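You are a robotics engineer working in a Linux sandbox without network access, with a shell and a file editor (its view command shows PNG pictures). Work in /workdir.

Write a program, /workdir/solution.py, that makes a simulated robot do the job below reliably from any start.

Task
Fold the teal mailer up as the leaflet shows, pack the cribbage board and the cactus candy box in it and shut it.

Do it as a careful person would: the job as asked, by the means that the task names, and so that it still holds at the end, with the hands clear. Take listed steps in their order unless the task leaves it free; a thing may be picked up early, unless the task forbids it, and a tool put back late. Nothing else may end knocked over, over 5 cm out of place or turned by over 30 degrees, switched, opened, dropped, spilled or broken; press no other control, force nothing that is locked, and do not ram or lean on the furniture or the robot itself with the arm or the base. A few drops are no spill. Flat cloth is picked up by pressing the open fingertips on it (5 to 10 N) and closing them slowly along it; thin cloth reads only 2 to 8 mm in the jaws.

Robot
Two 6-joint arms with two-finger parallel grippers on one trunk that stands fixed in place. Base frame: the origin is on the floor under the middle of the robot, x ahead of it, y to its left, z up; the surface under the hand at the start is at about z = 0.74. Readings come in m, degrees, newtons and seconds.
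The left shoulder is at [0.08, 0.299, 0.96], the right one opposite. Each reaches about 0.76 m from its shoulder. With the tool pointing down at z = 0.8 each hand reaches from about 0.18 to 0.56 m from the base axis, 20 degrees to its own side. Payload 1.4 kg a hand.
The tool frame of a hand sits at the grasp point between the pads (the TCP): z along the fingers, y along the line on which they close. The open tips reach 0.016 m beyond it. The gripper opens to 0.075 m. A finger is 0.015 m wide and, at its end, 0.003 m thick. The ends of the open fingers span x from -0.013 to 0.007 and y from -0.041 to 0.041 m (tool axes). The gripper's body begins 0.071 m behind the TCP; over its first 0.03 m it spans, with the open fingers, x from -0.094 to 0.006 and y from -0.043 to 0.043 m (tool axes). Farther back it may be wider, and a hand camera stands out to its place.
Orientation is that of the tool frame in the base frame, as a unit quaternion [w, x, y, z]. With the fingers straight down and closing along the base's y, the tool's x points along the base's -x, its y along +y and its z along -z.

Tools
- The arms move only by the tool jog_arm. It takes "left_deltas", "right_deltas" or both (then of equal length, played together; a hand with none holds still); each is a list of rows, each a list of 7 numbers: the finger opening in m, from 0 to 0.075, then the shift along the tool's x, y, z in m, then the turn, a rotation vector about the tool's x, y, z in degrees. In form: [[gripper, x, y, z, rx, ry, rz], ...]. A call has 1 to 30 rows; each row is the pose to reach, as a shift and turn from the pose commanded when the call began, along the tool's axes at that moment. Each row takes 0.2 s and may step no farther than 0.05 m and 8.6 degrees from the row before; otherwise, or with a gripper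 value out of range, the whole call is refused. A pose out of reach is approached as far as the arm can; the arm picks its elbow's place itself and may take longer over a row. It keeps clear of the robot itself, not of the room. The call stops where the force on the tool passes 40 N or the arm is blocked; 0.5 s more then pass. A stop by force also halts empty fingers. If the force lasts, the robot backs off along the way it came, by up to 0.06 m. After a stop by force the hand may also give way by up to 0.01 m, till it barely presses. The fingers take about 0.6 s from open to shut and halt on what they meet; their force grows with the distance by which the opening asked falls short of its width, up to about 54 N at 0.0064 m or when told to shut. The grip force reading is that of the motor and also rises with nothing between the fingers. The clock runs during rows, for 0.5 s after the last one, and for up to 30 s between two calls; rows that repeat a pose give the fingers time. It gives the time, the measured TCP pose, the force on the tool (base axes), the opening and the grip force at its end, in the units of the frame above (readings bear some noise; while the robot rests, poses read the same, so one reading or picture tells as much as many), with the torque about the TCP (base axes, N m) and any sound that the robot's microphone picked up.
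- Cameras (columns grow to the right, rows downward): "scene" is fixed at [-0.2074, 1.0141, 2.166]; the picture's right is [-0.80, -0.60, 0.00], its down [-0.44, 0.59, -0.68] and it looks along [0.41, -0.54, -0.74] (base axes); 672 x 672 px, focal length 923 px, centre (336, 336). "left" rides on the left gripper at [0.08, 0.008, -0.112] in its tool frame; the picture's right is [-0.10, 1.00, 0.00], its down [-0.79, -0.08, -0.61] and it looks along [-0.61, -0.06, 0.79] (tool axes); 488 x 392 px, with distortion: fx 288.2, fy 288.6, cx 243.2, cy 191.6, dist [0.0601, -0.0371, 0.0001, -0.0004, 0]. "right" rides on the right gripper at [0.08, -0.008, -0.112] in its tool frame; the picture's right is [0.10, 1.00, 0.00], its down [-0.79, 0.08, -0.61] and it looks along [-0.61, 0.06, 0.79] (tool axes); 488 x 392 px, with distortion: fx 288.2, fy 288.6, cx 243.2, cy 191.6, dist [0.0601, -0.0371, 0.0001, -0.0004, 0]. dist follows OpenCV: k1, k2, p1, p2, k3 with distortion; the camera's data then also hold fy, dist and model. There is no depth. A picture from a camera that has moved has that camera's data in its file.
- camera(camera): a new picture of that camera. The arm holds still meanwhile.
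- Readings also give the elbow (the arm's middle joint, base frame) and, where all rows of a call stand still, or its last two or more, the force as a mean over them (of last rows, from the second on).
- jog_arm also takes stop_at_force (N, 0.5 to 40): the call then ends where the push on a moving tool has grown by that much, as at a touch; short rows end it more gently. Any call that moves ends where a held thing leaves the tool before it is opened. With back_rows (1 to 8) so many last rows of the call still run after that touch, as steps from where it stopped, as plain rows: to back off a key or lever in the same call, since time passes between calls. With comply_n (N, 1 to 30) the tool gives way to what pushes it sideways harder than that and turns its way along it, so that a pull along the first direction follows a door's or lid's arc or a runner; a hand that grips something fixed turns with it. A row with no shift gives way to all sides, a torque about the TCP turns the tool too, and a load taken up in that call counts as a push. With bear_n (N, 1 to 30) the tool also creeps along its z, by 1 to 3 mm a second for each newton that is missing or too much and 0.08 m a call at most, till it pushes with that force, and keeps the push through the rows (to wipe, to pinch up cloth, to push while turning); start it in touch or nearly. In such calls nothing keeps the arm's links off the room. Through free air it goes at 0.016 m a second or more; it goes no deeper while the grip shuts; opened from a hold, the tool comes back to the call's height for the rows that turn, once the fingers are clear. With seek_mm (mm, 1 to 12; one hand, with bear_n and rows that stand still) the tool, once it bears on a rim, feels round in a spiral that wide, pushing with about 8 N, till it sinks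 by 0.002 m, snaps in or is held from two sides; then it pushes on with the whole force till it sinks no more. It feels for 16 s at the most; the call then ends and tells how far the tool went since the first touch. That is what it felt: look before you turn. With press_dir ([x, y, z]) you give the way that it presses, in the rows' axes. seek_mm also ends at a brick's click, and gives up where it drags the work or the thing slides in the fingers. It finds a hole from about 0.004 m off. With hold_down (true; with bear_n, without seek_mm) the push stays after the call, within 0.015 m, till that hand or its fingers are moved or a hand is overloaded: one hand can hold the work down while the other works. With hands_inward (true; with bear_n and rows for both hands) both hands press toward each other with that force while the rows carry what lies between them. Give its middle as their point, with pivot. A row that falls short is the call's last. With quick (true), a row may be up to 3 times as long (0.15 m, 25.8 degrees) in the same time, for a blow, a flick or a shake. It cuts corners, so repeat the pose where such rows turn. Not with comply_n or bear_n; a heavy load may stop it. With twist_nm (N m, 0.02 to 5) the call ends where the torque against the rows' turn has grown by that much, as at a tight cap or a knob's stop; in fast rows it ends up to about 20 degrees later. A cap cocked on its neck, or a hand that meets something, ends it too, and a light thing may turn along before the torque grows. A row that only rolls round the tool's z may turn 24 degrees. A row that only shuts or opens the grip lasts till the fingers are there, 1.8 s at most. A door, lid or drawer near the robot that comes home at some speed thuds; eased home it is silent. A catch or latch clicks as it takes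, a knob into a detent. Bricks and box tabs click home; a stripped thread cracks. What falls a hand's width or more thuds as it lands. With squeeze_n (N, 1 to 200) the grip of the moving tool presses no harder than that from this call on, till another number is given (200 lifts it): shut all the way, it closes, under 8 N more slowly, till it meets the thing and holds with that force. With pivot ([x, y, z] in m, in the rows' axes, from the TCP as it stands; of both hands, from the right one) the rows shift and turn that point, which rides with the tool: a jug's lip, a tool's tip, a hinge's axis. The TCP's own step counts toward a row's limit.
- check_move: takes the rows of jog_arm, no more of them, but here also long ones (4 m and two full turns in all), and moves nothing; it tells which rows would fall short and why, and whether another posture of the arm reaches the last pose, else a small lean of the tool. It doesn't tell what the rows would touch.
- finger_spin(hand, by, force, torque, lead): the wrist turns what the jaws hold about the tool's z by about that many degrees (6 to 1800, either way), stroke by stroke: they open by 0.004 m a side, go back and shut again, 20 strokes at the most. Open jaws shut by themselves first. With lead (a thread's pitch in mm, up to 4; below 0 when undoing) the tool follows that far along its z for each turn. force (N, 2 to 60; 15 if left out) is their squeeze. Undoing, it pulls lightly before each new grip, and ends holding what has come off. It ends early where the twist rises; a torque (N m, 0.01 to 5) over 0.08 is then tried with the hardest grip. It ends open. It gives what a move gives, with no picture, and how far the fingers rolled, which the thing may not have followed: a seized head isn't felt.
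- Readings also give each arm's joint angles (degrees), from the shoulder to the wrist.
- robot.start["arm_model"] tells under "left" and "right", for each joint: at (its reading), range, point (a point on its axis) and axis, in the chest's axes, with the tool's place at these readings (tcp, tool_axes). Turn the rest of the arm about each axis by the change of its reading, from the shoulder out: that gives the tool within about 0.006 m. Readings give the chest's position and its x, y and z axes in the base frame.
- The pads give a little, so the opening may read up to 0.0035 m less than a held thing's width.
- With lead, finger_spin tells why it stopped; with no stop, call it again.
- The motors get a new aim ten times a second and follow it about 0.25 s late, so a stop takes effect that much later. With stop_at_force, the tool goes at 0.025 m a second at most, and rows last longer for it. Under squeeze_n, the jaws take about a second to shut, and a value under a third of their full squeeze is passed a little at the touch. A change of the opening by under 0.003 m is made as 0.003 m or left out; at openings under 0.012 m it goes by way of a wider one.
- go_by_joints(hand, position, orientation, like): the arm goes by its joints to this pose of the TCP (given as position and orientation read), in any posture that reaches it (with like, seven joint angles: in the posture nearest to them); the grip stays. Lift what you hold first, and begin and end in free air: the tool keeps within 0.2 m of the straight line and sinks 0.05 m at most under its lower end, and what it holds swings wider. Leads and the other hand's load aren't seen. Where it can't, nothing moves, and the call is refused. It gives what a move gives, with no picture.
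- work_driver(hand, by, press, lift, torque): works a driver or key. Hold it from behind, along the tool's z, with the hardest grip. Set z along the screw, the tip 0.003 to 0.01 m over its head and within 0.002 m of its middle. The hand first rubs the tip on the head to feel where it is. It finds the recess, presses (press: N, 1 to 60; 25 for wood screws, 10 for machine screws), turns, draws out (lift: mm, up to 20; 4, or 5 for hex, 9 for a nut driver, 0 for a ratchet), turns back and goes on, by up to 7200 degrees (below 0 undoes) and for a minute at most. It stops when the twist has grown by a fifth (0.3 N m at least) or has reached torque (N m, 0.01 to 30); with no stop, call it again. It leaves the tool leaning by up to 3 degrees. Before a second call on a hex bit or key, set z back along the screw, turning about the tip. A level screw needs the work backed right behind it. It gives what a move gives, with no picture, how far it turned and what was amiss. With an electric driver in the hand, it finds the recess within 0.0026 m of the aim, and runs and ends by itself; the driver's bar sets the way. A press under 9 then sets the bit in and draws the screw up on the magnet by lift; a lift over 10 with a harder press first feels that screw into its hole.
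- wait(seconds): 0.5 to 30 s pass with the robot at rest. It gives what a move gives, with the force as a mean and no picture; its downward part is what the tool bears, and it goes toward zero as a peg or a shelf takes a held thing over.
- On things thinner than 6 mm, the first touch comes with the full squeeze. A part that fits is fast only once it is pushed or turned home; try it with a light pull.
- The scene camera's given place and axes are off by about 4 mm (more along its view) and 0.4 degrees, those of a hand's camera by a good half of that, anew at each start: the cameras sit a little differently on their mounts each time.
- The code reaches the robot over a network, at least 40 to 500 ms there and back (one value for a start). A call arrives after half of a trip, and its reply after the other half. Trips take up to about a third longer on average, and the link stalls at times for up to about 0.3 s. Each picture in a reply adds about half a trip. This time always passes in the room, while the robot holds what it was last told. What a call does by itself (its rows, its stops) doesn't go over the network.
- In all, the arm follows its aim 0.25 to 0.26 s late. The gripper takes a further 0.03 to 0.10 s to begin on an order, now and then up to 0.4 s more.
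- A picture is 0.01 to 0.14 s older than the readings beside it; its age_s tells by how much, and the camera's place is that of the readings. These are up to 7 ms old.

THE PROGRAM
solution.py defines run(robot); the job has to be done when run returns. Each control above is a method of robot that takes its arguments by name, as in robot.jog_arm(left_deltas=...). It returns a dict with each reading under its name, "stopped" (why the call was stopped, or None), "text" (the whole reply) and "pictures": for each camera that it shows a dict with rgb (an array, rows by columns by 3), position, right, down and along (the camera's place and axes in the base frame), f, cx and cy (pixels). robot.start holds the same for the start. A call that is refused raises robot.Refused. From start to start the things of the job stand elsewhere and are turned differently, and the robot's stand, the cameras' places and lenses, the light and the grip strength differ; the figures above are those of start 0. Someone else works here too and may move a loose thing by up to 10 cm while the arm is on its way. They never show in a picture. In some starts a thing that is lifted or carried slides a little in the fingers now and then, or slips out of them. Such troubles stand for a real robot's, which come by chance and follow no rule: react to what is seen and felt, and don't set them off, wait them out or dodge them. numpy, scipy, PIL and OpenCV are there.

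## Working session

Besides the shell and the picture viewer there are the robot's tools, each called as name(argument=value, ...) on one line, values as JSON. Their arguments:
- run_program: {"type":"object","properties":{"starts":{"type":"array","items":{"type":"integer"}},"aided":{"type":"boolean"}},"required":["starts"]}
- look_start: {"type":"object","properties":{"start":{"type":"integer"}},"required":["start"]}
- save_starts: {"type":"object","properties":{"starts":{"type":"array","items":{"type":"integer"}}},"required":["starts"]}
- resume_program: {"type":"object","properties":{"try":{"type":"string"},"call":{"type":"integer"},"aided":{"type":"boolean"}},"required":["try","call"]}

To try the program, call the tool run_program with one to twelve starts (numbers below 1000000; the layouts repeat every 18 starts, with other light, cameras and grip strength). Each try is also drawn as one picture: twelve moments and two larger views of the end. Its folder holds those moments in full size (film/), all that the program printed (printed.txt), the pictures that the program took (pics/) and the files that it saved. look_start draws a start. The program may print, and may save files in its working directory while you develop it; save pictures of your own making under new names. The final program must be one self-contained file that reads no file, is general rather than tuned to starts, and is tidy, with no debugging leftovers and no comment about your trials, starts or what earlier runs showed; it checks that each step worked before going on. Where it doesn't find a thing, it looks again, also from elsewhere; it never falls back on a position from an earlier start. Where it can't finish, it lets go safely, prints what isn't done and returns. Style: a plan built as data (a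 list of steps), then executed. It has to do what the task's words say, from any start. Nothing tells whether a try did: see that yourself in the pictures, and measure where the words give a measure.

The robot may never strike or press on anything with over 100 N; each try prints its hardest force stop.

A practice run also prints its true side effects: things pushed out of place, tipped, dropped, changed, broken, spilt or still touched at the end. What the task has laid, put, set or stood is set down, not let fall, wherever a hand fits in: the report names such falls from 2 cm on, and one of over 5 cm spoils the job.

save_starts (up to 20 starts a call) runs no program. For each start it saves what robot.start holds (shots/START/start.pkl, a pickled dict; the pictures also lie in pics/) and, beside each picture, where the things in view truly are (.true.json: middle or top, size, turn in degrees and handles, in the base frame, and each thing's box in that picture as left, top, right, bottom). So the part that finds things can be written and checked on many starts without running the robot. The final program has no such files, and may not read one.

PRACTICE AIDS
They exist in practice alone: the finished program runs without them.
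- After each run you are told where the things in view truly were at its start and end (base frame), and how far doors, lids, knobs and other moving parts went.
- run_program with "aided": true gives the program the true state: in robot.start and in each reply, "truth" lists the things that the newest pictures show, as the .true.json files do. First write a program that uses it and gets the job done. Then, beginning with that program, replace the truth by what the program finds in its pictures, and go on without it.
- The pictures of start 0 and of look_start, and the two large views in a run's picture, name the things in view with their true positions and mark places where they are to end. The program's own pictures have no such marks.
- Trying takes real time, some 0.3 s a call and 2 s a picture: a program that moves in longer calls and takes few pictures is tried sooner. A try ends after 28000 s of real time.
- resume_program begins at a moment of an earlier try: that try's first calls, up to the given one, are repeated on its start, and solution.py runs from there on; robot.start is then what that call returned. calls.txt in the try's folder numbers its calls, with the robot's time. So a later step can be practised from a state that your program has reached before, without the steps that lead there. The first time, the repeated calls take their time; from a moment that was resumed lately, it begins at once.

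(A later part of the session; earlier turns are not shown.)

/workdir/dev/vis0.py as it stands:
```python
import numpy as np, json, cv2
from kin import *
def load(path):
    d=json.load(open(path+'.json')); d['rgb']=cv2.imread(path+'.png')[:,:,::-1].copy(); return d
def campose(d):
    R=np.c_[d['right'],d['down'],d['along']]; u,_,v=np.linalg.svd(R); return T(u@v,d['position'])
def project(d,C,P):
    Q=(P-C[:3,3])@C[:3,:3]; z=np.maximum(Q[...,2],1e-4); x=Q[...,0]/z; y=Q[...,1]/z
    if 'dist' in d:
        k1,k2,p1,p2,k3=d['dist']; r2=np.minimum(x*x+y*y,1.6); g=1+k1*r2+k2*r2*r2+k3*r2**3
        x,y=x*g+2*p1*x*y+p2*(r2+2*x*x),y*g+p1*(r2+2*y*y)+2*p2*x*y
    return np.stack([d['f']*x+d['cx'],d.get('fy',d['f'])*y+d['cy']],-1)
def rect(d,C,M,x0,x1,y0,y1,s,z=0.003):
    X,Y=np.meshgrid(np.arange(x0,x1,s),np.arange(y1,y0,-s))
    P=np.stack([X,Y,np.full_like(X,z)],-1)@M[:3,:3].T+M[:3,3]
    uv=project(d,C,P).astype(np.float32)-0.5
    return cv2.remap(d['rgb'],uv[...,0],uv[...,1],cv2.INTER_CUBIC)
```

```bash
cd /workdir; cat dev/bot3.py; cat dev/lib.py
```

```text
from lib import *
from est import *
from card import truthM, short
import warnings, os, glob; warnings.simplefilter('ignore')
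KJ=np.array([80,80,80,10,10,10.]); DB=np.radians([.2,.6,.6,.5,.5,.4])
def fmt(v,k=1): return '['+' '.join(f'{a:.{k}f}' for a in v)+']'
class Abort(Exception): pass
class Bot3(Bot):
    def __init__(s,robot):
        super().__init__(robot); s.w=World(s.arm); w=s.w
        M=truthM(robot.start['truth']); w.x[48:51]=M[:3,3]; w.x[53]=np.arctan2(M[1,0],M[0,0]); s.M0=M
        s.qd={h:s.qr(h) for h in H}; s.des={h:s.tip(h) for h in H}; s.dirn={h:np.zeros(6) for h in H}; s.F={h:np.zeros(3) for h in H}
        s.at={h:np.zeros(3) for h in H}; s.ang={}; s.bias={h:np.zeros(6) for h in H}; s.npic=0; s.seen={}
        for h in H: w.see_tips(h,robot.start['pictures'][h],inv(s.pose(h)@TIP)@campose(robot.start['pictures'][h]))
    def ckpt(s,name):
        d={k:v for k,v in s.__dict__.items() if k not in('r','log','last')}; d['last']={k:v for k,v in s.last.items() if k!='pictures'}
        os.makedirs('/workdir/ck',exist_ok=True); pickle.dump(d,open(f"/workdir/ck/{name}.pkl",'wb')); print('ckpt',name,'t',s.last['time'])
    @classmethod
    def load(c,robot,name):
        s=c.__new__(c); s.__dict__.update(pickle.load(open(f"/workdir/ck/{name}.pkl",'rb'))); s.r=robot; s.log=[]; s.__dict__.setdefault('bias',{h:np.zeros(6) for h in H})
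        s.M0=s.M; s.shown={}; print('resume',name,s.last['time'],robot.start.get('time')); return s
    @property
    def M(s): return s.w.box()
    def qr(s,h): return s.arm[h].ik(s.pose(h),s.q(h))[0]
    def tip(s,h): return s.w.tip(h,s.qr(h))
    def P(s,p,z,x,off=(0,0,0)): return s.M@T(tool(z,x),np.array(p,float)/1000)@T(None,-np.array(off,float)/1000)
    def note(s,tr):
        for t in tr:
            if 'now' in t: s.ang[short(t['name'])]=t['now']
            s.seen[t['name']]=t
    def look(s,h,cheat=True,quiet=False):
        d=s.cam(h); s.note(s.truth.values()); s.truth={}; w=s.w
        if cheat:
            for n,a in s.ang.items():
                if abs(a)>.7 or abs(w.angles()[n])>.7: w.set_angle(n,a,1)
        s.npic+=1; s.log[-1]['ang']=dict(s.ang); s.log[-1]['w']=(w.x.copy(),w.P.copy())
        if h=='scene': return w.fit(h,d,None,campose(d),draw=f'fit{s.npic:03d}.png')
        m=inv(s.pose(h)@TIP)@campose(d); q=s.qr(h)
        if s.last[h+'_finger_gap']>.0745 and len(w.shift[h])<4: w.see_tips(h,d,m)
        w.moved(h,q); A=inv(s.M)@s.tip(h); i=w.fit(h,d,q,w.mount(h,m),draw=f'fit{s.npic:03d}.png'); B=inv(s.M)@s.tip(h)
        if not quiet or not i['ok']: print(f"  look{s.npic} {h[0]} {i['n']}/{i['of']} chi{i['chi']:.0f}",fmt((B-A)[:3,3]*1000),'' if i['ok'] else 'BAD')
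        for k in H: s.des[k]=w.tip(k,s.qd[k])
        return i
    def go(s,left=None,right=None,gl=None,gr=None,Fl=None,Fr=None,v=.03,w=6,hold=1,ff=1.,free=True,Tl=None,Tr=None,**kw):
        way={h:([p] if isinstance(p,np.ndarray) else list(p)) for h,p in (('left',left),('right',right)) if p is not None}
        Fn={}
        for h,F in(('left',Fl),('right',Fr)):
            if F is not None: way.setdefault(h,[s.des[h]]); Fn[h]=np.array(F,float).reshape(-1,3)@s.M[:3,:3].T
        if not way: return s.move(gl=gl,gr=gr,hold=hold)
        n=max(len(p) for p in way.values()); Fw={}
        for h in way:
            way[h]=[s.des[h]]+way[h]+[way[h][-1]]*(n-len(way[h])); f=list(Fn.get(h,[s.F[h]])); Fw[h]=[s.F[h]]+f+[f[-1]]*(n-len(f))
        rows={h:[] for h in way}; g=dict(left=gl,right=gr); gw={h:[s.grip[h]]+list(g[h])+[g[h][-1]]*n for h in way if np.ndim(g[h])}; gr_={h:[] for h in gw}
        s.__dict__.setdefault('Tq',{h:np.zeros(3) for h in H}); T0=dict(s.Tq)
        for h,t in(('left',Tl),('right',Tr)):
            if t is not None: s.Tq[h]=s.M[:3,:3]@np.array(t,float)
        for i in range(n):
            k=max(1,int(np.ceil(max(max(d[0]/v,d[1]/w,np.linalg.norm(Fw[h][i+1]-Fw[h][i])/2.5) for h in way for d in [dist(way[h][i],way[h][i+1])])-1e-6)))
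            for h in way: rows[h]+=[(interp(way[h][i],way[h][i+1],(j+1)/k),Fw[h][i]+(Fw[h][i+1]-Fw[h][i])*(j+1)/k) for j in range(k)]
            for h in gw: gr_[h]+=[gw[h][i]+(gw[h][i+1]-gw[h][i])*(j+1)/k for j in range(k)]
        out={}; g.update(gr_); gl,gr=g['left'],g['right']
        for h in way:
            q=s.qd[h]; o=[]; bad=0
            for j,(G,F) in enumerate(rows[h]):
                qn,e=s.w.ik(h,G,q); dq=qn-q; q=qn; bad=max(bad,e)
                s.dirn[h]=np.clip(s.dirn[h]+dq/np.radians(.15),-1,1)
                Mq,J,_=s.arm[h].fk(q,True); Jt=J[:3]+np.cross(J[3:].T,Mq[:3,:3]@(s.at[h]+[0,0,.016])).T
                o.append(s.arm[h].fk(q+s.bias[h]+ff*DB*s.dirn[h]+(Jt.T@F+J[3:].T@(T0[h]+(s.Tq[h]-T0[h])*min(1,(j+1)/3)))/KJ))
            if bad>1e-3: print('   IK fails',h,round(bad,3),np.degrees(q).round())
            if bad>5e-3: raise Abort
            s.qd[h]=q; s.des[h]=G; s.F[h]=F; out[h]=o
        if s.__dict__.get('chk',1):
            import plan
            Mi=inv(s.M); worst={}; N=len(rows[h])
            for j in range(N-1,-1,-3):
                st={h:rows[h][j] if h in rows else (s.des[h],s.F[h]) for h in H}
                c=plan.check(s.M,s.ang,{h:(Mi@st[h][0],1000*(s.grip[h] if g[h] is None else g[h][j] if h in gw else g[h]),Mi[:3,:3]@st[h][1]) for h in H},{h:s.qd[h] for h in H})
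                for n,v in c.items(): worst[n]=min(worst.get(n,v),v)
            wn=' '.join(f'{n}={v:.0f}({t})' for n,(v,t) in worst.items() if n[1:] in('joint','shelf','arm','ands','stand') and v<(5 if n[1:]=='joint' else 12))
            if wn and wn!=s.__dict__.get('wn'): print('   warn',wn)
            s.wn=wn
            if min(worst['lshelf'][0],worst['rshelf'][0])<8 or worst['hands'][0]<0: raise Abort
        r=s.move(**out,gl=gl,gr=gr,v=.048,w=8.4,hold=hold,**kw); s.note(r.get('truth',[]))
        if s.log[-1]['kind']=='stop':
            if not kw: s.show('STOP'); raise Abort
            for h in way: s.qd[h]=s.qr(h); s.des[h]=s.tip(h); s.F[h]=np.zeros(3)
        else:
            for h in way:
                if not s.F[h].any() and free: s.bias[h]=np.clip(s.bias[h]+s.qd[h]-s.qr(h),-rad(3),rad(3))
        return r
    def show(s,tag,hs=H,off=(0,0,0)):
        Mi=inv(s.M); o=tag; off=np.r_[np.array(off)/1000,1]
        for h in hs:
            p=(Mi@s.tip(h)@off)[:3]*1000; d=(Mi@s.des[h]@off)[:3]*1000
            o+=f" |{h[0]}{fmt(p)} e{fmt(p-d)} F{fmt(Mi[:3,:3]@s.last[h+'_wrist_force'],0)}"
            if s.grip[h]>0 or s.last[h+'_finger_gap']>.001: o+=f" g{s.last[h+'_finger_gap']*1000:.1f}/{s.last[h+'_finger_force']:.0f}"
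        T_={short(t['name']):t for t in s.last.get('truth',[])}
        m=T_.get('tm')
        if m:
            d=(inv(s.M0)@[*m['centre'],1])[:3]*1000; y=(m['yaw']-np.degrees(np.arctan2(s.M0[1,0],s.M0[0,0]))+270)%360-180 if 0 else (m['yaw']-np.degrees(np.arctan2(s.M0[1,0],s.M0[0,0]))+180)%360-180
            if np.abs(d[:2]).max()>3.9 or abs(y)>1.6 or m['tilt']: o+=f" |M{fmt(d,0)} {y:.0f} t{m['tilt']}"
        old=s.__dict__.setdefault('shown',{}); ch={n:t['now'] for n,t in sorted(T_.items()) if 'now' in t and abs(t['now']-old.get(n,0))>1.6}; old.update(ch)
        o+=' '+' '.join(f"{n}={v:.0f}" for n,v in ch.items())
        print(o)
def ori(az,lx=0,ly=0): return rv(rad([-ly,lx,0]))@tool((0,0,-1),(np.cos(rad(az)),np.sin(rad(az)),0))
def pose(p,o,off=(0,0,0)): return T(ori(*o),np.array(p,float)/1000)@T(None,-np.array(off,float)/1000)
def boxpose(x,y,yaw): return T(Rz(yaw),(x,y,.74))
def at(ang,n,x,y,z=0): return (frames(ang)[n]@[x/1000,y/1000,z/1000,1])[:3]*1000
def Q(s,p,o,off=(0,0,0)): return s.M@pose(p,o,off)
Bot3.Q=Q
def where(s):
    M=s.M; t=s.seen.get('teal mailer',{}); print('  box est',fmt(M[:3,3]*1000),round(np.degrees(np.arctan2(M[1,0],M[0,0])),1),'true',t.get('centre'),t.get('yaw'))
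Bot3.where=where
def cheat_box(s):
    t=s.seen['teal mailer']; w=s.w
    for i,v,sd in((48,t['centre'][0],.002),(49,t['centre'][1],.002),(53,rad(t['yaw']),rad(1))): w.reset(i,v,sd)
Bot3.cheat_box=cheat_box
def drag2(b,Mt,N=6,mu=.6,r=.135):
    M0=b.M; th=np.degrees(logR(Mt[:3,:3]@M0[:3,:3].T)[2]); u=M0[:3,:3]@[-r,0,0]
    loc={h:inv(M0)@np.r_[M0[:3,3]+s*u+[0,0,.003],1] for h,s in zip(H,(1,-1))}
    R={'left':ori(170),'right':ori(190)}
    G=lambda M,h,dz=0:T(R[h],(M@loc[h])[:3]+[0,0,dz])
    b.go(**{h:G(M0,h,.05) for h in H},gl=0,gr=0); b.look('left',quiet=True); b.look('right',quiet=True)
    b.go(**{h:G(M0,h,.004) for h in H}); b.go(**{h:G(M0,h) for h in H},Fl=(0,0,-N),Fr=(0,0,-N),v=.005)
    loc={h:inv(M0)@np.r_[b.tip(h)[:2,3],.743,1] for h in H}
    for it in range(2):
        p={h:b.tip(h)[:3,3] for h in H}; a=loc['left']-loc['right']; c=p['left']-p['right']
        yaw=np.degrees(np.arctan2(c[1],c[0])-np.arctan2(a[1],a[0])); mid=(p['left']+p['right'])/2-Rz(yaw)@(loc['left']+loc['right'])[:3]/2
        M1=boxpose(mid[0],mid[1],yaw); d=dist(M1,Mt); print('  drag',fmt(mid*1000),round(yaw,1))
        if it: break
        n=max(1,int(d[1]/8)); Ms=[interp(M1,Mt,k/n) for k in range(n+1)]
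        F={h:[] for h in H}
        for h in H:
            for A,B in zip(Ms,Ms[1:]):
                v=((B-A)@loc[h])[:3]; v[2]=0; v=v/max(np.linalg.norm(v),.003)*mu*N+[0,0,-N]; F[h].append(b.M[:3,:3].T@v)
        b.go(**{h:[G(M,h) for M in Ms] for h in H},Fl=[F['left'][0]]+F['left'],Fr=[F['right'][0]]+F['right'],v=.015); b.show('drag')
    cur={h:T(R[h],b.tip(h)[:3,3]) for h in H}
    b.go(**cur,Fl=(0,0,-N),Fr=(0,0,-N),hold=0); b.go(**{h:T(None,(0,0,.05))@cur[h] for h in H},Fl=(0,0,0),Fr=(0,0,0))
    w=b.w; w.x[48:50]=mid[:2]; w.x[53]=rad(yaw); w.loosen(15,8); b.look('left'); b.look('right'); b.where()
def corner(o,d,gap=0,soft=.15):
    """finger-end corner that leads along d (box frame), in tool mm"""
    v=ori(*o).T@np.array(d,float); v/=np.linalg.norm(v)
    return np.array([7*np.clip(v[0]/soft,-1,1),(gap/2+3)*np.clip(v[1]/soft,-1,1),0])

def guarded(f):
    def run(robot):
        try: f(robot)
        except Abort: print('ABORT')
    return run
def home(h,z=.86): s=1 if h=='left' else -1; return T(ori(180),(.33,s*.33,z))
def travel(s,gl=None,gr=None,**goal):
    """joint-space path to each hand's goal"""
    way={}; Q1={}
    for h,G in goal.items():
        q,e=s.w.ik(h,G,s.arm[h].ik(G@inv(TIP))[0])
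        if e>5e-3: print('   no IK',h,round(e,3),np.degrees(q).round()); raise Abort
        Q1[h]=q
    n=int(max(np.degrees(np.abs(Q1[h]-s.qd[h])).max() for h in goal)/15)+1
    for h in goal: way[h]=[s.w.tip(h,s.qd[h]+(Q1[h]-s.qd[h])*(i+1)/n) for i in range(n)]
    return s.go(**way,gl=gl,gr=gr,v=.04,w=8)
Bot3.travel=travel
import numpy as np, json, pickle
from kin import *
np.set_printoptions(precision=4,suppress=True,linewidth=200)
H=('left','right')
def reading(r,h): return T(q2R(r[h+'_orientation']),r[h+'_position'])
def interp(A,B,t):
    return T(rv(logR(B[:3,:3]@A[:3,:3].T)*t)@A[:3,:3],A[:3,3]*(1-t)+B[:3,3]*t)
def dist(A,B): return np.linalg.norm(A[:3,3]-B[:3,3]),np.degrees(np.linalg.norm(logR(B[:3,:3]@A[:3,:3].T)))
class Bot:
    def __init__(s,robot):
        s.r=robot; s.last=robot.start
        s.cmd={h:reading(s.last,h) for h in H}; s.grip={h:0.075 for h in H}
        s.arm={h:Arm(pickle.load(open('/workdir/shots/0/start.pkl','rb')),h) for h in H}
        s.truth={}; s.log=[]
    def rec(s,kind,**k):
        s.log.append(dict(kind=kind,cmd={h:s.cmd[h].copy() for h in H},r={a:b for a,b in s.last.items() if a not in('pictures','text','arm_model')},**k))
    def save(s): pickle.dump(s.log,open('log.pkl','wb'))
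    def pose(s,h): return reading(s.last,h)
    def q(s,h): return np.radians(np.array(s.last[h+'_joint angles'])[IDX])
    def move(s,left=None,right=None,gl=None,gr=None,v=0.03,w=6,hold=0,**kw):
        way={h:([p] if isinstance(p,np.ndarray) else list(p)) for h,p in (('left',left),('right',right)) if p is not None}
        gs={}
        for h,g in (('left',gl),('right',gr)):
            if g is not None:
                gs[h]=list(np.atleast_1d(g)); s.grip[h]=gs[h][-1]; way.setdefault(h,[s.cmd[h]])
        n=max(len(p) for p in way.values())
        for h in way: way[h]=[s.cmd[h]]+way[h]+[way[h][-1]]*(n-len(way[h]))
        rows={h:[] for h in way}; gap={h:[] for h in way}
        for i in range(n):
            k=max(1,int(np.ceil(max(max(d[0]/v,d[1]/w) for d in (dist(way[h][i],way[h][i+1]) for h in way))-1e-6)))
            for h in way: rows[h]+=[interp(way[h][i],way[h][i+1],(j+1)/k) for j in range(k)]; gap[h]+=[gs[h][min(i,len(gs[h])-1)] if h in gs else s.grip[h]]*k
        for h in way: rows[h]+=[rows[h][-1]]*hold; gap[h]+=gap[h][-1:]*hold
        N=len(rows[h])
        nxt=0
        while nxt<N:
            a=nxt; nxt+=30; args={}
            for h in way:
                Ci=inv(s.cmd[h]); out=[]
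                for P,g in zip(rows[h][a:a+30],gap[h][a:a+30]):
                    D=Ci@P; out.append([float(g),*map(float,D[:3,3]),*map(float,np.degrees(logR(D[:3,:3])))])
                args[h+'_deltas']=out
            r=s.r.jog_arm(**args,**kw); s.last=r
            for h in way: s.cmd[h]=rows[h][a:a+30][-1]
            extra={k:x for k,x in r.items() if not k.startswith(('left_','right_','chest')) and k not in('text','time','truth','pictures','stopped') and 'joints allow' not in k and 'stops so far' not in k}
            if extra: print('   !',str(extra)[:230])
            if r['stopped'] and 'held thing' in r['text']:
                import re
                for h in way: s.cmd[h]=s.pose(h)
                nxt=a+int(re.search(r'stopped in row (\d+)',r['text']).group(1)); s.rec('move'); continue
            if r['stopped'] or any('out of reach' in k for k in r):
                for h in way: s.cmd[h]=s.pose(h)
                s.rec('stop'); break
            s.rec('move')
        return r
    def goj(s,h,G):
        q,e=s.arm[h].ik(G)
        like=np.degrees(np.insert(q,2,0)).tolist()
        s.last=s.r.go_by_joints(hand=h,position=G[:3,3].tolist(),orientation=R2q(G[:3,:3]),like=like); s.cmd[h]=G
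        return s.last
    def cam(s,c):
        r=s.r.camera(camera=c)
        for t in r.get('truth',[]): s.truth[t['name'].replace('teal mailer ','')]=t
        s.rec('cam',cam=c,pic=r['pictures'][c]); return r['pictures'][c]
    def show(s,tag,hs=H):
        for h in hs:
            P=s.pose(h); C=s.cmd[h]
            Mi=inv(getattr(s,'M',np.eye(4))); tip=lambda A:(Mi@A@[0,0,.016,1])[:3]*1000
            print(tag,h[0],'tip',tip(P).round(1),'err',(tip(P)-tip(C)).round(1),'F',(Mi[:3,:3]@s.last[h+'_wrist_force']).round(1),'gap',s.last[h+'_finger_gap'])
    def tr(s):
        T_={t['name'].replace('teal mailer ',''):t for t in s.last.get('truth',[])}
        s.truth.update(T_)
        m=T_.get('teal mailer',{})
        print('   T',m.get('centre'),m.get('yaw'),m.get('tilt'),' '.join(f"{''.join(w[0] for w in n.split())}={t['now']:.0f}" for n,t in sorted(T_.items()) if 'now' in t and abs(t['now'])>0.7))
```

```bash
cd /workdir; cat dev/card.py; cat dev/est.py
```

```text
import numpy as np, cv2
from kin import *
from vis0 import project, campose, load
from scipy.ndimage import map_coordinates
TH=0.003
def sym(half): return half+[(-x,y) for x,y in half[::-1]]
def symy(half): return half+[(x,-y) for x,y in half[::-1]]
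def build(outl):
    P={}
    def add(n,par,piv,ax,poly): P[n]=dict(parent=par,piv=np.array([*piv,1.5])/1000,ax=np.array([*ax,0.]),poly=np.array(poly,float)/1000)
    add('base',None,(0,0),(1,0),sym([(88.3,-51.5),(88.3,51.5)]))
    add('fw','base',(0,-51.5),(-1,0),outl['fw'])
    add('bw','base',(0,51.5),(1,0),outl['bw'])
    add('l','bw',(0,114.6),(1,0),outl['l'])
    add('tf','l',(0,214),(1,0),outl['tf'])
    for s,c in((1,'r'),(-1,'l')):
        m=lambda poly,t=1:[(s*x,t*y) for x,y in poly][::s*t]
        add(c+'fe','fw',(s*85,0),(0,-s),m(outl['ear'],-1))
        add(c+'be','bw',(s*85,0),(0,-s),m(outl['ear']))
        add(c+'ow','base',(s*88.3,0),(0,-s),m(outl['ow']))
        add(c+'wt',c+'ow',(s*151.3,0),(0,-s),m(outl['wt']))
        add(c+'iw',c+'wt',(s*158.1,0),(0,-s),m(outl['iw']))
        add(c+'lw','l',(s*77.3,0),(0,-s),m(outl['lw']))
    return P
OUT=dict(fw=sym([(85.5,-114.6),(85.5,-51.5)]),bw=sym([(85.5,51.5),(85.5,114.6)]),l=sym([(78.1,114.6),(78.1,214.2)]),
 tf=sym([(72.6,214),(72.5,252),(66.4,265.4),(53,271.6)]),
 ear=[(85,55),(128,55),(132.4,58.5),(132.4,96.8),(107,111.4),(85,112.4)],
 ow=symy([(88.3,-53.3),(152.3,-53.1)]),wt=symy([(151.3,-48.8),(158.1,-48.8)]),iw=symy([(158.1,-48.8),(219.5,-45.9)]),
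 lw=[(77.3,115.6),(97.9,123.3),(118.5,141.5),(131.2,159.8),(131,189.4),(77.3,208.2)])
PAN=build(OUT)
def frames(ang,PAN=None):
    PAN=PAN or globals()['PAN']
    F={}
    for n,p in PAN.items():
        if p['parent'] is None: F[n]=np.eye(4); continue
        R=rv(p['ax']*np.radians(ang.get(n,0.))); F[n]=F[p['parent']]@T(R,p['piv']-R@p['piv'])
    if ang.get('_root'): A=inv(F[ang['_root']]); F={n:A@f for n,f in F.items()}
    return F
def inside(poly,q,m=0):
    e=np.roll(poly,-1,0)-poly; n=np.c_[e[:,1],-e[:,0]]; n/=np.linalg.norm(n,axis=1)[:,None]
    return (q@n.T-(poly*n).sum(1)<m).all(-1)
def flat_edges(PAN,step=0.004):
    pts=[];nr=[];own=[]
    for n,p in PAN.items():
        poly=p['poly']
        for k,(a,b) in enumerate(zip(poly,np.roll(poly,-1,0))):
            L=np.linalg.norm(b-a); t=(b-a)/L; nn=np.array([t[1],-t[0]]); N=max(1,int(L/step))
            for j in range(N):
                q=a+t*L*(j+.5)/N
                if any(inside(o['poly'],q+nn*0.005) for o in PAN.values()): continue
                if n=='fw' and abs(q[0])<.014: continue
                if n[1:]=='iw' and abs(q[1])<.011: continue
                pts.append(q);nr.append(nn);own.append((n,k))
    return np.array(pts),np.array(nr),own
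def teal(rgb):
    f=rgb.astype(np.float32); return (f[...,1]+f[...,2])/2-f[...,0]
def fit_flat(d,C,M,ranges=(25,15,8,4,3,2),show=False,PAN=PAN):
    """C: camera pose in base; returns camera pose in mailer frame"""
    pts,nr,own=flat_edges(PAN); P=np.c_[pts,np.full(len(pts),TH)]; N=np.c_[nr,np.zeros(len(nr))]
    X0=inv(M)@C; X=X0.copy(); f=d['rgb'].astype(np.float32); te=teal(d['rgb']); val=f.max(2); h,w=te.shape
    rel=te/(val+10)
    for rg in ranges:
        uv=project(d,X,P); tg=project(d,X,P+np.cross([0,0,1],N)*1e-3)-uv; n=np.c_[tg[:,1],-tg[:,0]]; n/=np.linalg.norm(n,axis=1)[:,None]+1e-12
        n*=np.sign(((project(d,X,P+N*1e-3)-uv)*n).sum(1))[:,None]
        s=np.arange(-rg-3,rg+3.1,.5); S=uv[:,None]+n[:,None]*s[None,:,None]-.5
        samp=lambda im:map_coordinates(im,[S[...,1],S[...,0]],order=1,cval=np.nan)
        r=samp(rel); g=samp(np.maximum(te,0))
        sc=g[:,:-4]-g[:,4:]; sc=sc[:,4:-4]
        ok=(r[:,:-12]>.2)&(r[:,12:]<.1)
        sc=np.nan_to_num(sc); j=np.where(ok,sc,0).argmax(1); i=np.arange(len(j)); good=ok[i,j]&(j>0)&(j<sc.shape[1]-1)
        good&=((P-X[:3,3])@X[:3,2]>0.03)
        out=np.nanmin(np.stack([r[i,np.minimum(j+k,r.shape[1]-1)] for k in (12,14,16,18,20,24)]),0); good&=out<-.12
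        j=np.clip(j,1,sc.shape[1]-2); a,b,c=sc[i,j-1],sc[i,j],sc[i,j+1]
        off=s[j+6]+.5*np.clip(.5*(a-c)/np.minimum(a-2*b+c,-1e-6),-1,1)
        tgt=uv+n*(off[:,None]+.3)
        for it in range(4):
            res=lambda Y:((project(d,Y,P[good])-tgt[good])*n[good]).sum(1)
            e=res(X); up=lambda v:X@T(rv(v[3:]),v[:3])
            J=np.array([(res(up(np.eye(6)[k]*1e-5))-e)/1e-5 for k in range(6)]).T
            W=1/(1+(e/max(rg/4,.5))**2)
            D=inv(X0)@X; x=np.r_[D[:3,3],logR(D[:3,:3])]; Pr=np.diag(1/np.array([.015]*3+[.06]*3)**2)
            X=up(-np.linalg.solve(J.T@(J*W[:,None])+Pr,J.T@(W*e)+Pr@x))
    e=res(X)
    return X,dict(n=int(good.sum()),rms=float(np.sqrt(np.median(e**2))),tgt=tgt,good=good,own=own,P=P,N=N)
def backproj(d,X,uv,z=TH):
    K=np.array([[d['f'],0,d['cx']],[0,d.get('fy',d['f']),d['cy']],[0,0,1]])
    q=cv2.undistortPoints(np.array(uv,float).reshape(-1,1,2),K,np.array(d.get('dist',np.zeros(5)),float)).reshape(-1,2)
    r=np.c_[q,np.ones(len(q))]@X[:3,:3].T
    return X[:3,3]+r*((z-X[2,3])/r[:,2])[:,None]
NOM={'fw':(0,-82.7),'bw':(0,83.4),'l':(0,164.6),'tf':(0,242.1),'rfe':(107.55,-81.5),'rbe':(107.55,81.6),'row':(120,0),'rwt':(154.9,0),'riw':(188.8,0),'rlw':(100.3,164.2)}
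for _k in list(NOM):
    if _k[0]=='r': NOM['l'+_k[1:]]=(-NOM[_k][0],NOM[_k][1])
def short(n): return ''.join(w[0] for w in n.replace('teal mailer ','').split())
def truthM(tr):
    """true pose of the flat blank from the parts' centres"""
    A=[];B=[]
    for t in tr:
        if t['name']=='teal mailer': A.append((0,0));B.append(t['centre'][:2]);y=t['yaw']
        elif 'now' in t and abs(t['now'])<2: A.append(NOM[short(t['name'])]);B.append(t['centre'][:2])
    A=np.array(A)/1000;B=np.array(B); a=(A-A.mean(0))@[1,1j];b=(B-B.mean(0))@[1,1j]
    th=np.degrees(np.angle((b*a.conj()).sum())) if len(A)>2 else y
    R=Rz(th); return T(R,[*(B.mean(0)-R[:2,:2]@A.mean(0)),0.74])
import numpy as np, cv2
from scipy.ndimage import map_coordinates
from kin import *
from vis0 import campose, project
from card import PAN, frames, inside, TH
from tips import find_tip
H=('left','right'); TIP=T(None,[0,0,.016]); rad=np.radians
NAMES=list(PAN); HINGES=NAMES[1:]
ANC=np.zeros((len(NAMES),len(HINGES)),bool)
for _i,_n in enumerate(NAMES):
    while _n!='base': ANC[_i,HINGES.index(_n)]=True; _n=PAN[_n]['parent']
def se3(v): return T(rv(v[3:]),v[:3])
def dlog(A,B):
    D=inv(A)@B; return np.r_[D[:3,3],logR(D[:3,:3])]
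def cut_edges(step=.004):
    out=[]
    def run(i,a,b,test=True):
        a=np.array(a);b=np.array(b); L=np.linalg.norm(b-a); t=(b-a)/L; nn=np.array([t[1],-t[0]]); N=max(1,round(L/step))
        for j in range(N):
            q=a+t*L*(j+.5)/N; n=NAMES[i]
            if test:
                if any(inside(o['poly'],q+nn*.0012) for o in PAN.values()): continue
                if n=='fw' and abs(q[0])<.012: continue
                if n[1:]=='iw' and abs(q[1])<.011: continue
            out.append([i,*q,*nn])
    for i,n in enumerate(NAMES):
        poly=PAN[n]['poly']
        for a,b in zip(poly,np.roll(poly,-1,0)): run(i,a,b)
    for s in(1,-1):
        c=np.array([(79.2,-11),(79.2,11),(84,11),(84,-11)])[::s]*[s,1]/1000
        for a,b in zip(c,np.roll(c,-1,0)): run(0,a,b,False)
    arc=[(.01*np.cos(a),-.1146+.01*np.sin(a)) for a in rad(np.linspace(160,20,7))]
    for a,b in zip(arc,arc[1:]): run(1,a,b,False)
    o=np.array(out); return o[:,0].astype(int),o[:,1:3],o[:,3:5]
E_OWN,E_P,E_N=cut_edges()
TIP_PIX={'left':((166,162),(322,149)),'right':((166,149),(322,162))}
def rays(d,uv):
    K=np.array([[d['f'],0,d['cx']],[0,d.get('fy',d['f']),d['cy']],[0,0,1]])
    q=cv2.undistortPoints(np.array(uv,float).reshape(-1,1,2),K,np.array(d.get('dist',np.zeros(5)),float)).reshape(-1,2)
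    return np.c_[q,np.ones(len(q))]
class World:
    BOX=slice(48,54); ANG=slice(54,70); SC=slice(70,76)
    LOC=np.r_[[.001]*3,rad([.2]*3)]
    def __init__(s,arms):
        s.arm=arms; s.x=np.zeros(76)
        a=np.r_[rad([1.5,2,2,3,3,3]),[.003]*3,rad([.4,.4,1]),[.012]*3,rad([.3,.7,.3]),s.LOC]
        s.P=np.diag(np.r_[a,a,.005,.005,.002,rad([.1,.1,1]),rad([.2]*16),[.003,.003,.006],rad([.3]*3)]**2)
        s.qlast={h:None for h in H}; s.shift={h:[] for h in H}
    def sl(s,h): k=24*H.index(h); return slice(k,k+24)
    def tip(s,h,q,x=None):
        c=(s.x if x is None else x)[s.sl(h)]; a=s.arm[h]
        F=a.fk(q+c[:6]); F[:3,3]-=a.pt[0]; F=se3(c[12:18])@F; F[:3,3]+=a.pt[0]
        return F@se3(c[6:12]+c[18:])@TIP
    def ik(s,h,G,q):
        a=s.arm[h]
        for i in range(3): q,e=a.ik(a.fk(q)@inv(s.tip(h,q))@G,q)
        return q,e
    def box(s,x=None):
        b=(s.x if x is None else x)[s.BOX]; return T(rv([0,0,b[5]])@rv([b[3],b[4],0]),b[:3])
    def angles(s,x=None): return dict(zip(HINGES,np.degrees((s.x if x is None else x)[s.ANG])))
    def reset(s,i,val,sd):
        s.P[i,:]=0; s.P[:,i]=0; s.P[i,i]=sd**2; s.x[i]=val
    def set_angle(s,n,a,sd): s.reset(54+HINGES.index(n),rad(a),rad(sd))
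    def loosen(s,mm,deg,tilt=0):
        for i,v in((48,mm/1e3),(49,mm/1e3),(53,rad(deg))): s.P[i,i]+=v*v
    def moved(s,h,q):
        if s.qlast[h] is not None:
            r=.98*np.exp(-np.linalg.norm(q-s.qlast[h])/rad(60)); k=s.sl(h).start; i=slice(k+18,k+24)
            s.x[i]*=r; s.P[i,:]*=r; s.P[:,i]*=r; s.P[i,i]+=np.diag(s.LOC**2*(1-r*r))
        s.qlast[h]=q
    def see_tips(s,h,d,mount):
        uv=[find_tip(d['rgb'],g,0) for g in TIP_PIX[h]]
        if any(u is None for u in uv): return
        r=rays(d,uv)@mount[:3,:3].T; r/=r[:,2:]; k=.0775/np.linalg.norm(r[0]-r[1])
        s.shift[h].append(np.array([.0063,.0007,.0126-.016])-(mount[:3,3]+k*r.mean(0)))
    def mount(s,h,m):
        m=m.copy()
        if s.shift[h]: m[:3,3]+=np.median(s.shift[h],0)
        return m
    def camera(s,c,q,m,x):
        return m@se3(x[s.SC]) if c=='scene' else s.tip(c,q,x)@m
    def camera_jac(s,c,q,m,x):
        C=s.camera(c,q,m,x); J=np.zeros((6,len(x))); sl=s.SC if c=='scene' else s.sl(c)
        for i in range(sl.start,sl.stop):
            y=x.copy(); y[i]+=1e-5; D=inv(C)@s.camera(c,q,m,y); J[:,i]=np.r_[D[:3,3],D[2,1],D[0,2],D[1,0]]/1e-5
        return C,J
    def edges(s,d,C,Jc,x):
        B=s.box(x); Fd=frames(s.angles(x)); F=np.array([B@Fd[n] for n in NAMES])
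        cam=np.einsum('kji,kj->ki',F[:,:3,:3],C[:3,3]-F[:,:3,3])
        R=F[E_OWN,:3,:3]; z=np.where(cam[E_OWN,2]>TH/2,TH,0)
        P=np.einsum('kij,kj->ki',R,np.c_[E_P,z])+F[E_OWN,:3,3]; N=np.einsum('kij,kj->ki',R[:,:,:2],E_N); Tg=np.cross(R[:,:,2],N)
        view=P-C[:3,3]; ok=(view@C[:3,2]>.03)&(np.abs((view*R[:,:,2]).sum(1))>.2*np.linalg.norm(view,axis=1))
        for k,n in enumerate(NAMES):
            L=(P+N*.0003-F[k,:3,3])@F[k,:3,:3]
            for zz in(0,TH):
                t=(zz-cam[k,2])/(L[:,2]-cam[k,2]+1e-12); hit=cam[k,:2]+t[:,None]*(L[:,:2]-cam[k,:2])
                ok&=~((t>0)&((1-t)*np.linalg.norm(view,axis=1)>.002)&(E_OWN!=k)&inside(PAN[n]['poly'],hit,.001))
        uv=project(d,C,P); G=np.stack([(project(d,C,P+v)-uv)/1e-5 for v in np.eye(3)*1e-5],-1)
        tg=np.einsum('kij,kj->ki',G,Tg); n=np.c_[tg[:,1],-tg[:,0]]; n/=np.linalg.norm(n,axis=1)[:,None]+1e-12
        g=np.einsum('ki,kij->kj',n,G); sg=np.sign((g*N).sum(1))[:,None]; n*=sg; g*=sg
        J=-np.c_[g@C[:3,:3],np.cross(view,g)@C[:3,:3]]@Jc
        J[:,48:51]=g; m=np.cross(P-B[:3,3],g); J[:,51:53]=m@rv([0,0,x[53]])[:,:2]; J[:,53]=m[:,2]
        for j,nm in enumerate(HINGES):
            f=F[j+1]; ax=f[:3,:3]@PAN[nm]['ax']; pv=f[:3,:3]@PAN[nm]['piv']+f[:3,3]
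            J[:,54+j]=ANC[E_OWN,j]*(np.cross(P-pv,g)@ax)
        h,w=d['rgb'].shape[:2]; ok&=(uv>3).all(1)&(uv[:,0]<w-3)&(uv[:,1]<h-3)
        return uv,n,J,ok
    def fit(s,c,d,q,m,draw=None):
        f=d['rgb'].astype(np.float32); te=np.maximum((f[...,1]+f[...,2])/2-f[...,0],0); rel=te/(f.max(2)+10)
        x=s.x.copy(); Pi=np.linalg.inv(s.P); Lp=np.linalg.cholesky(s.P); rng=np.random.default_rng(0); none=dict(n=0,of=0,rms=0,chi=0,ok=False)
        for cap in(45,25,10,4,2.5,2):
            C,Jc=s.camera_jac(c,q,m,x); uv,n,J,ok=s.edges(d,C,Jc,x); uv,n,J=uv[ok],n[ok],J[ok]
            if len(uv)<10: return none
            Jw=J@Lp; sd=np.linalg.norm(Jw,axis=1)
            if cap>10 and 3*sd.max()<cap/2: continue
            rg=np.clip(3.5*sd,2,cap); R=np.ceil(rg.max())+1
            t=np.arange(-R-3,R+3.1,.5); S=uv[:,None]+n[:,None]*t[None,:,None]-.5
            smp=lambda im:map_coordinates(im,[S[...,1],S[...,0]],order=1,cval=np.nan)
            g=smp(te); r=smp(rel); t=t[6:-6]
            sc=np.nan_to_num((g[:,4:-8]-g[:,8:-4])/(np.maximum(g[:,:-12],g[:,2:-10])+10))*(r[:,1:-11]>.2)
            pk=np.zeros_like(sc,bool); pk[:,1:-1]=(sc[:,1:-1]>=sc[:,:-2])&(sc[:,1:-1]>sc[:,2:])
            cand=pk&(sc>.22)&(np.abs(t)<=rg[:,None]+.5)
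            j=np.argsort(-sc*cand,1)[:,:3]; i=np.arange(len(j))[:,None]; have=cand[i,j]
            j=np.clip(j,1,len(t)-2); a,b,e=sc[i,j-1],sc[i,j],sc[i,j+1]
            off=np.where(have,t[j]+.5*np.clip(.5*(a-e)/np.minimum(a-2*b+e,-1e-6),-1,1)+.3,1e3)
            if have[:,0].sum()<10: return none
            dx=np.zeros(len(x)); tol=max(cap/15,.8)
            if cap>=10: dx=s.x-x+Lp@consensus(Jw,off-(J@(s.x-x))[:,None],tol,rng)
            for k in(2,1.4,1):
                res=off-(J@dx)[:,None]; pick=np.abs(res).argmin(1); res=res[i[:,0],pick]; W=1/(1+(res/(k*tol))**2)**2/max(1,tol)**2*(np.abs(res)<20)
                A=Pi+J.T@(J*W[:,None]); dx=np.linalg.solve(A,J.T@(W*off[i[:,0],pick])+Pi@(s.x-x))
            x=x+dx
        inl=np.abs(res)<1
        info=dict(n=int(inl.sum()),of=len(uv),rms=float(np.sqrt(np.median(res[inl]**2))) if inl.any() else 0,chi=float((x-s.x)@Pi@(x-s.x)))
        info['ok']=info['n']>=max(20,.25*len(uv))
        if draw is not None:
            im=cv2.resize(d['rgb'],None,fx=2,fy=2,interpolation=cv2.INTER_CUBIC)
            for p,k in zip(uv,inl): cv2.circle(im,(int(p[0]*2),int(p[1]*2)),1,(255,255,0) if k else (255,0,0),-1)
            cv2.imwrite(draw,im[:,:,::-1])
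        if info['ok']: s.x=x; s.P=np.linalg.inv(A); s.P=(s.P+s.P.T)/2
        return info
def consensus(J,off,tol,rng,N=300):
    """the unit-normal unknowns that put most edge points on one of their candidate offsets"""
    U,S,V=np.linalg.svd(J,full_matrices=False); k=int(np.clip((S>2*tol).sum(),1,16)); B=U[:,:k]*S[:k]
    z=np.zeros((N,k)); P=np.tile(np.eye(k),(N,1,1)); idx=np.nonzero(off[:,0]<500)[0]; a=np.arange(N)
    for step in range(2*k+8):
        i=rng.choice(idx,N); Pb=np.einsum('nij,nj->ni',P,B[i]); var=(Pb*B[i]).sum(1)+tol**2
        r=off[i]-(z*B[i]).sum(1)[:,None]; j=(r**2/var[:,None]/2-rng.gumbel(size=r.shape)).argmin(1); r=r[a,j]
        K=Pb/var[:,None]*(r*r<9*var)[:,None]; z+=K*r[:,None]; P-=K[:,:,None]*Pb[:,None,:]
    res=np.abs(off[idx][None]-(z@B[idx].T)[:,:,None]).min(2)
    return V[:k].T@z[(np.exp(-(res/tol)**2/2).sum(1)-.7*(z*z).sum(1)).argmax()]
```

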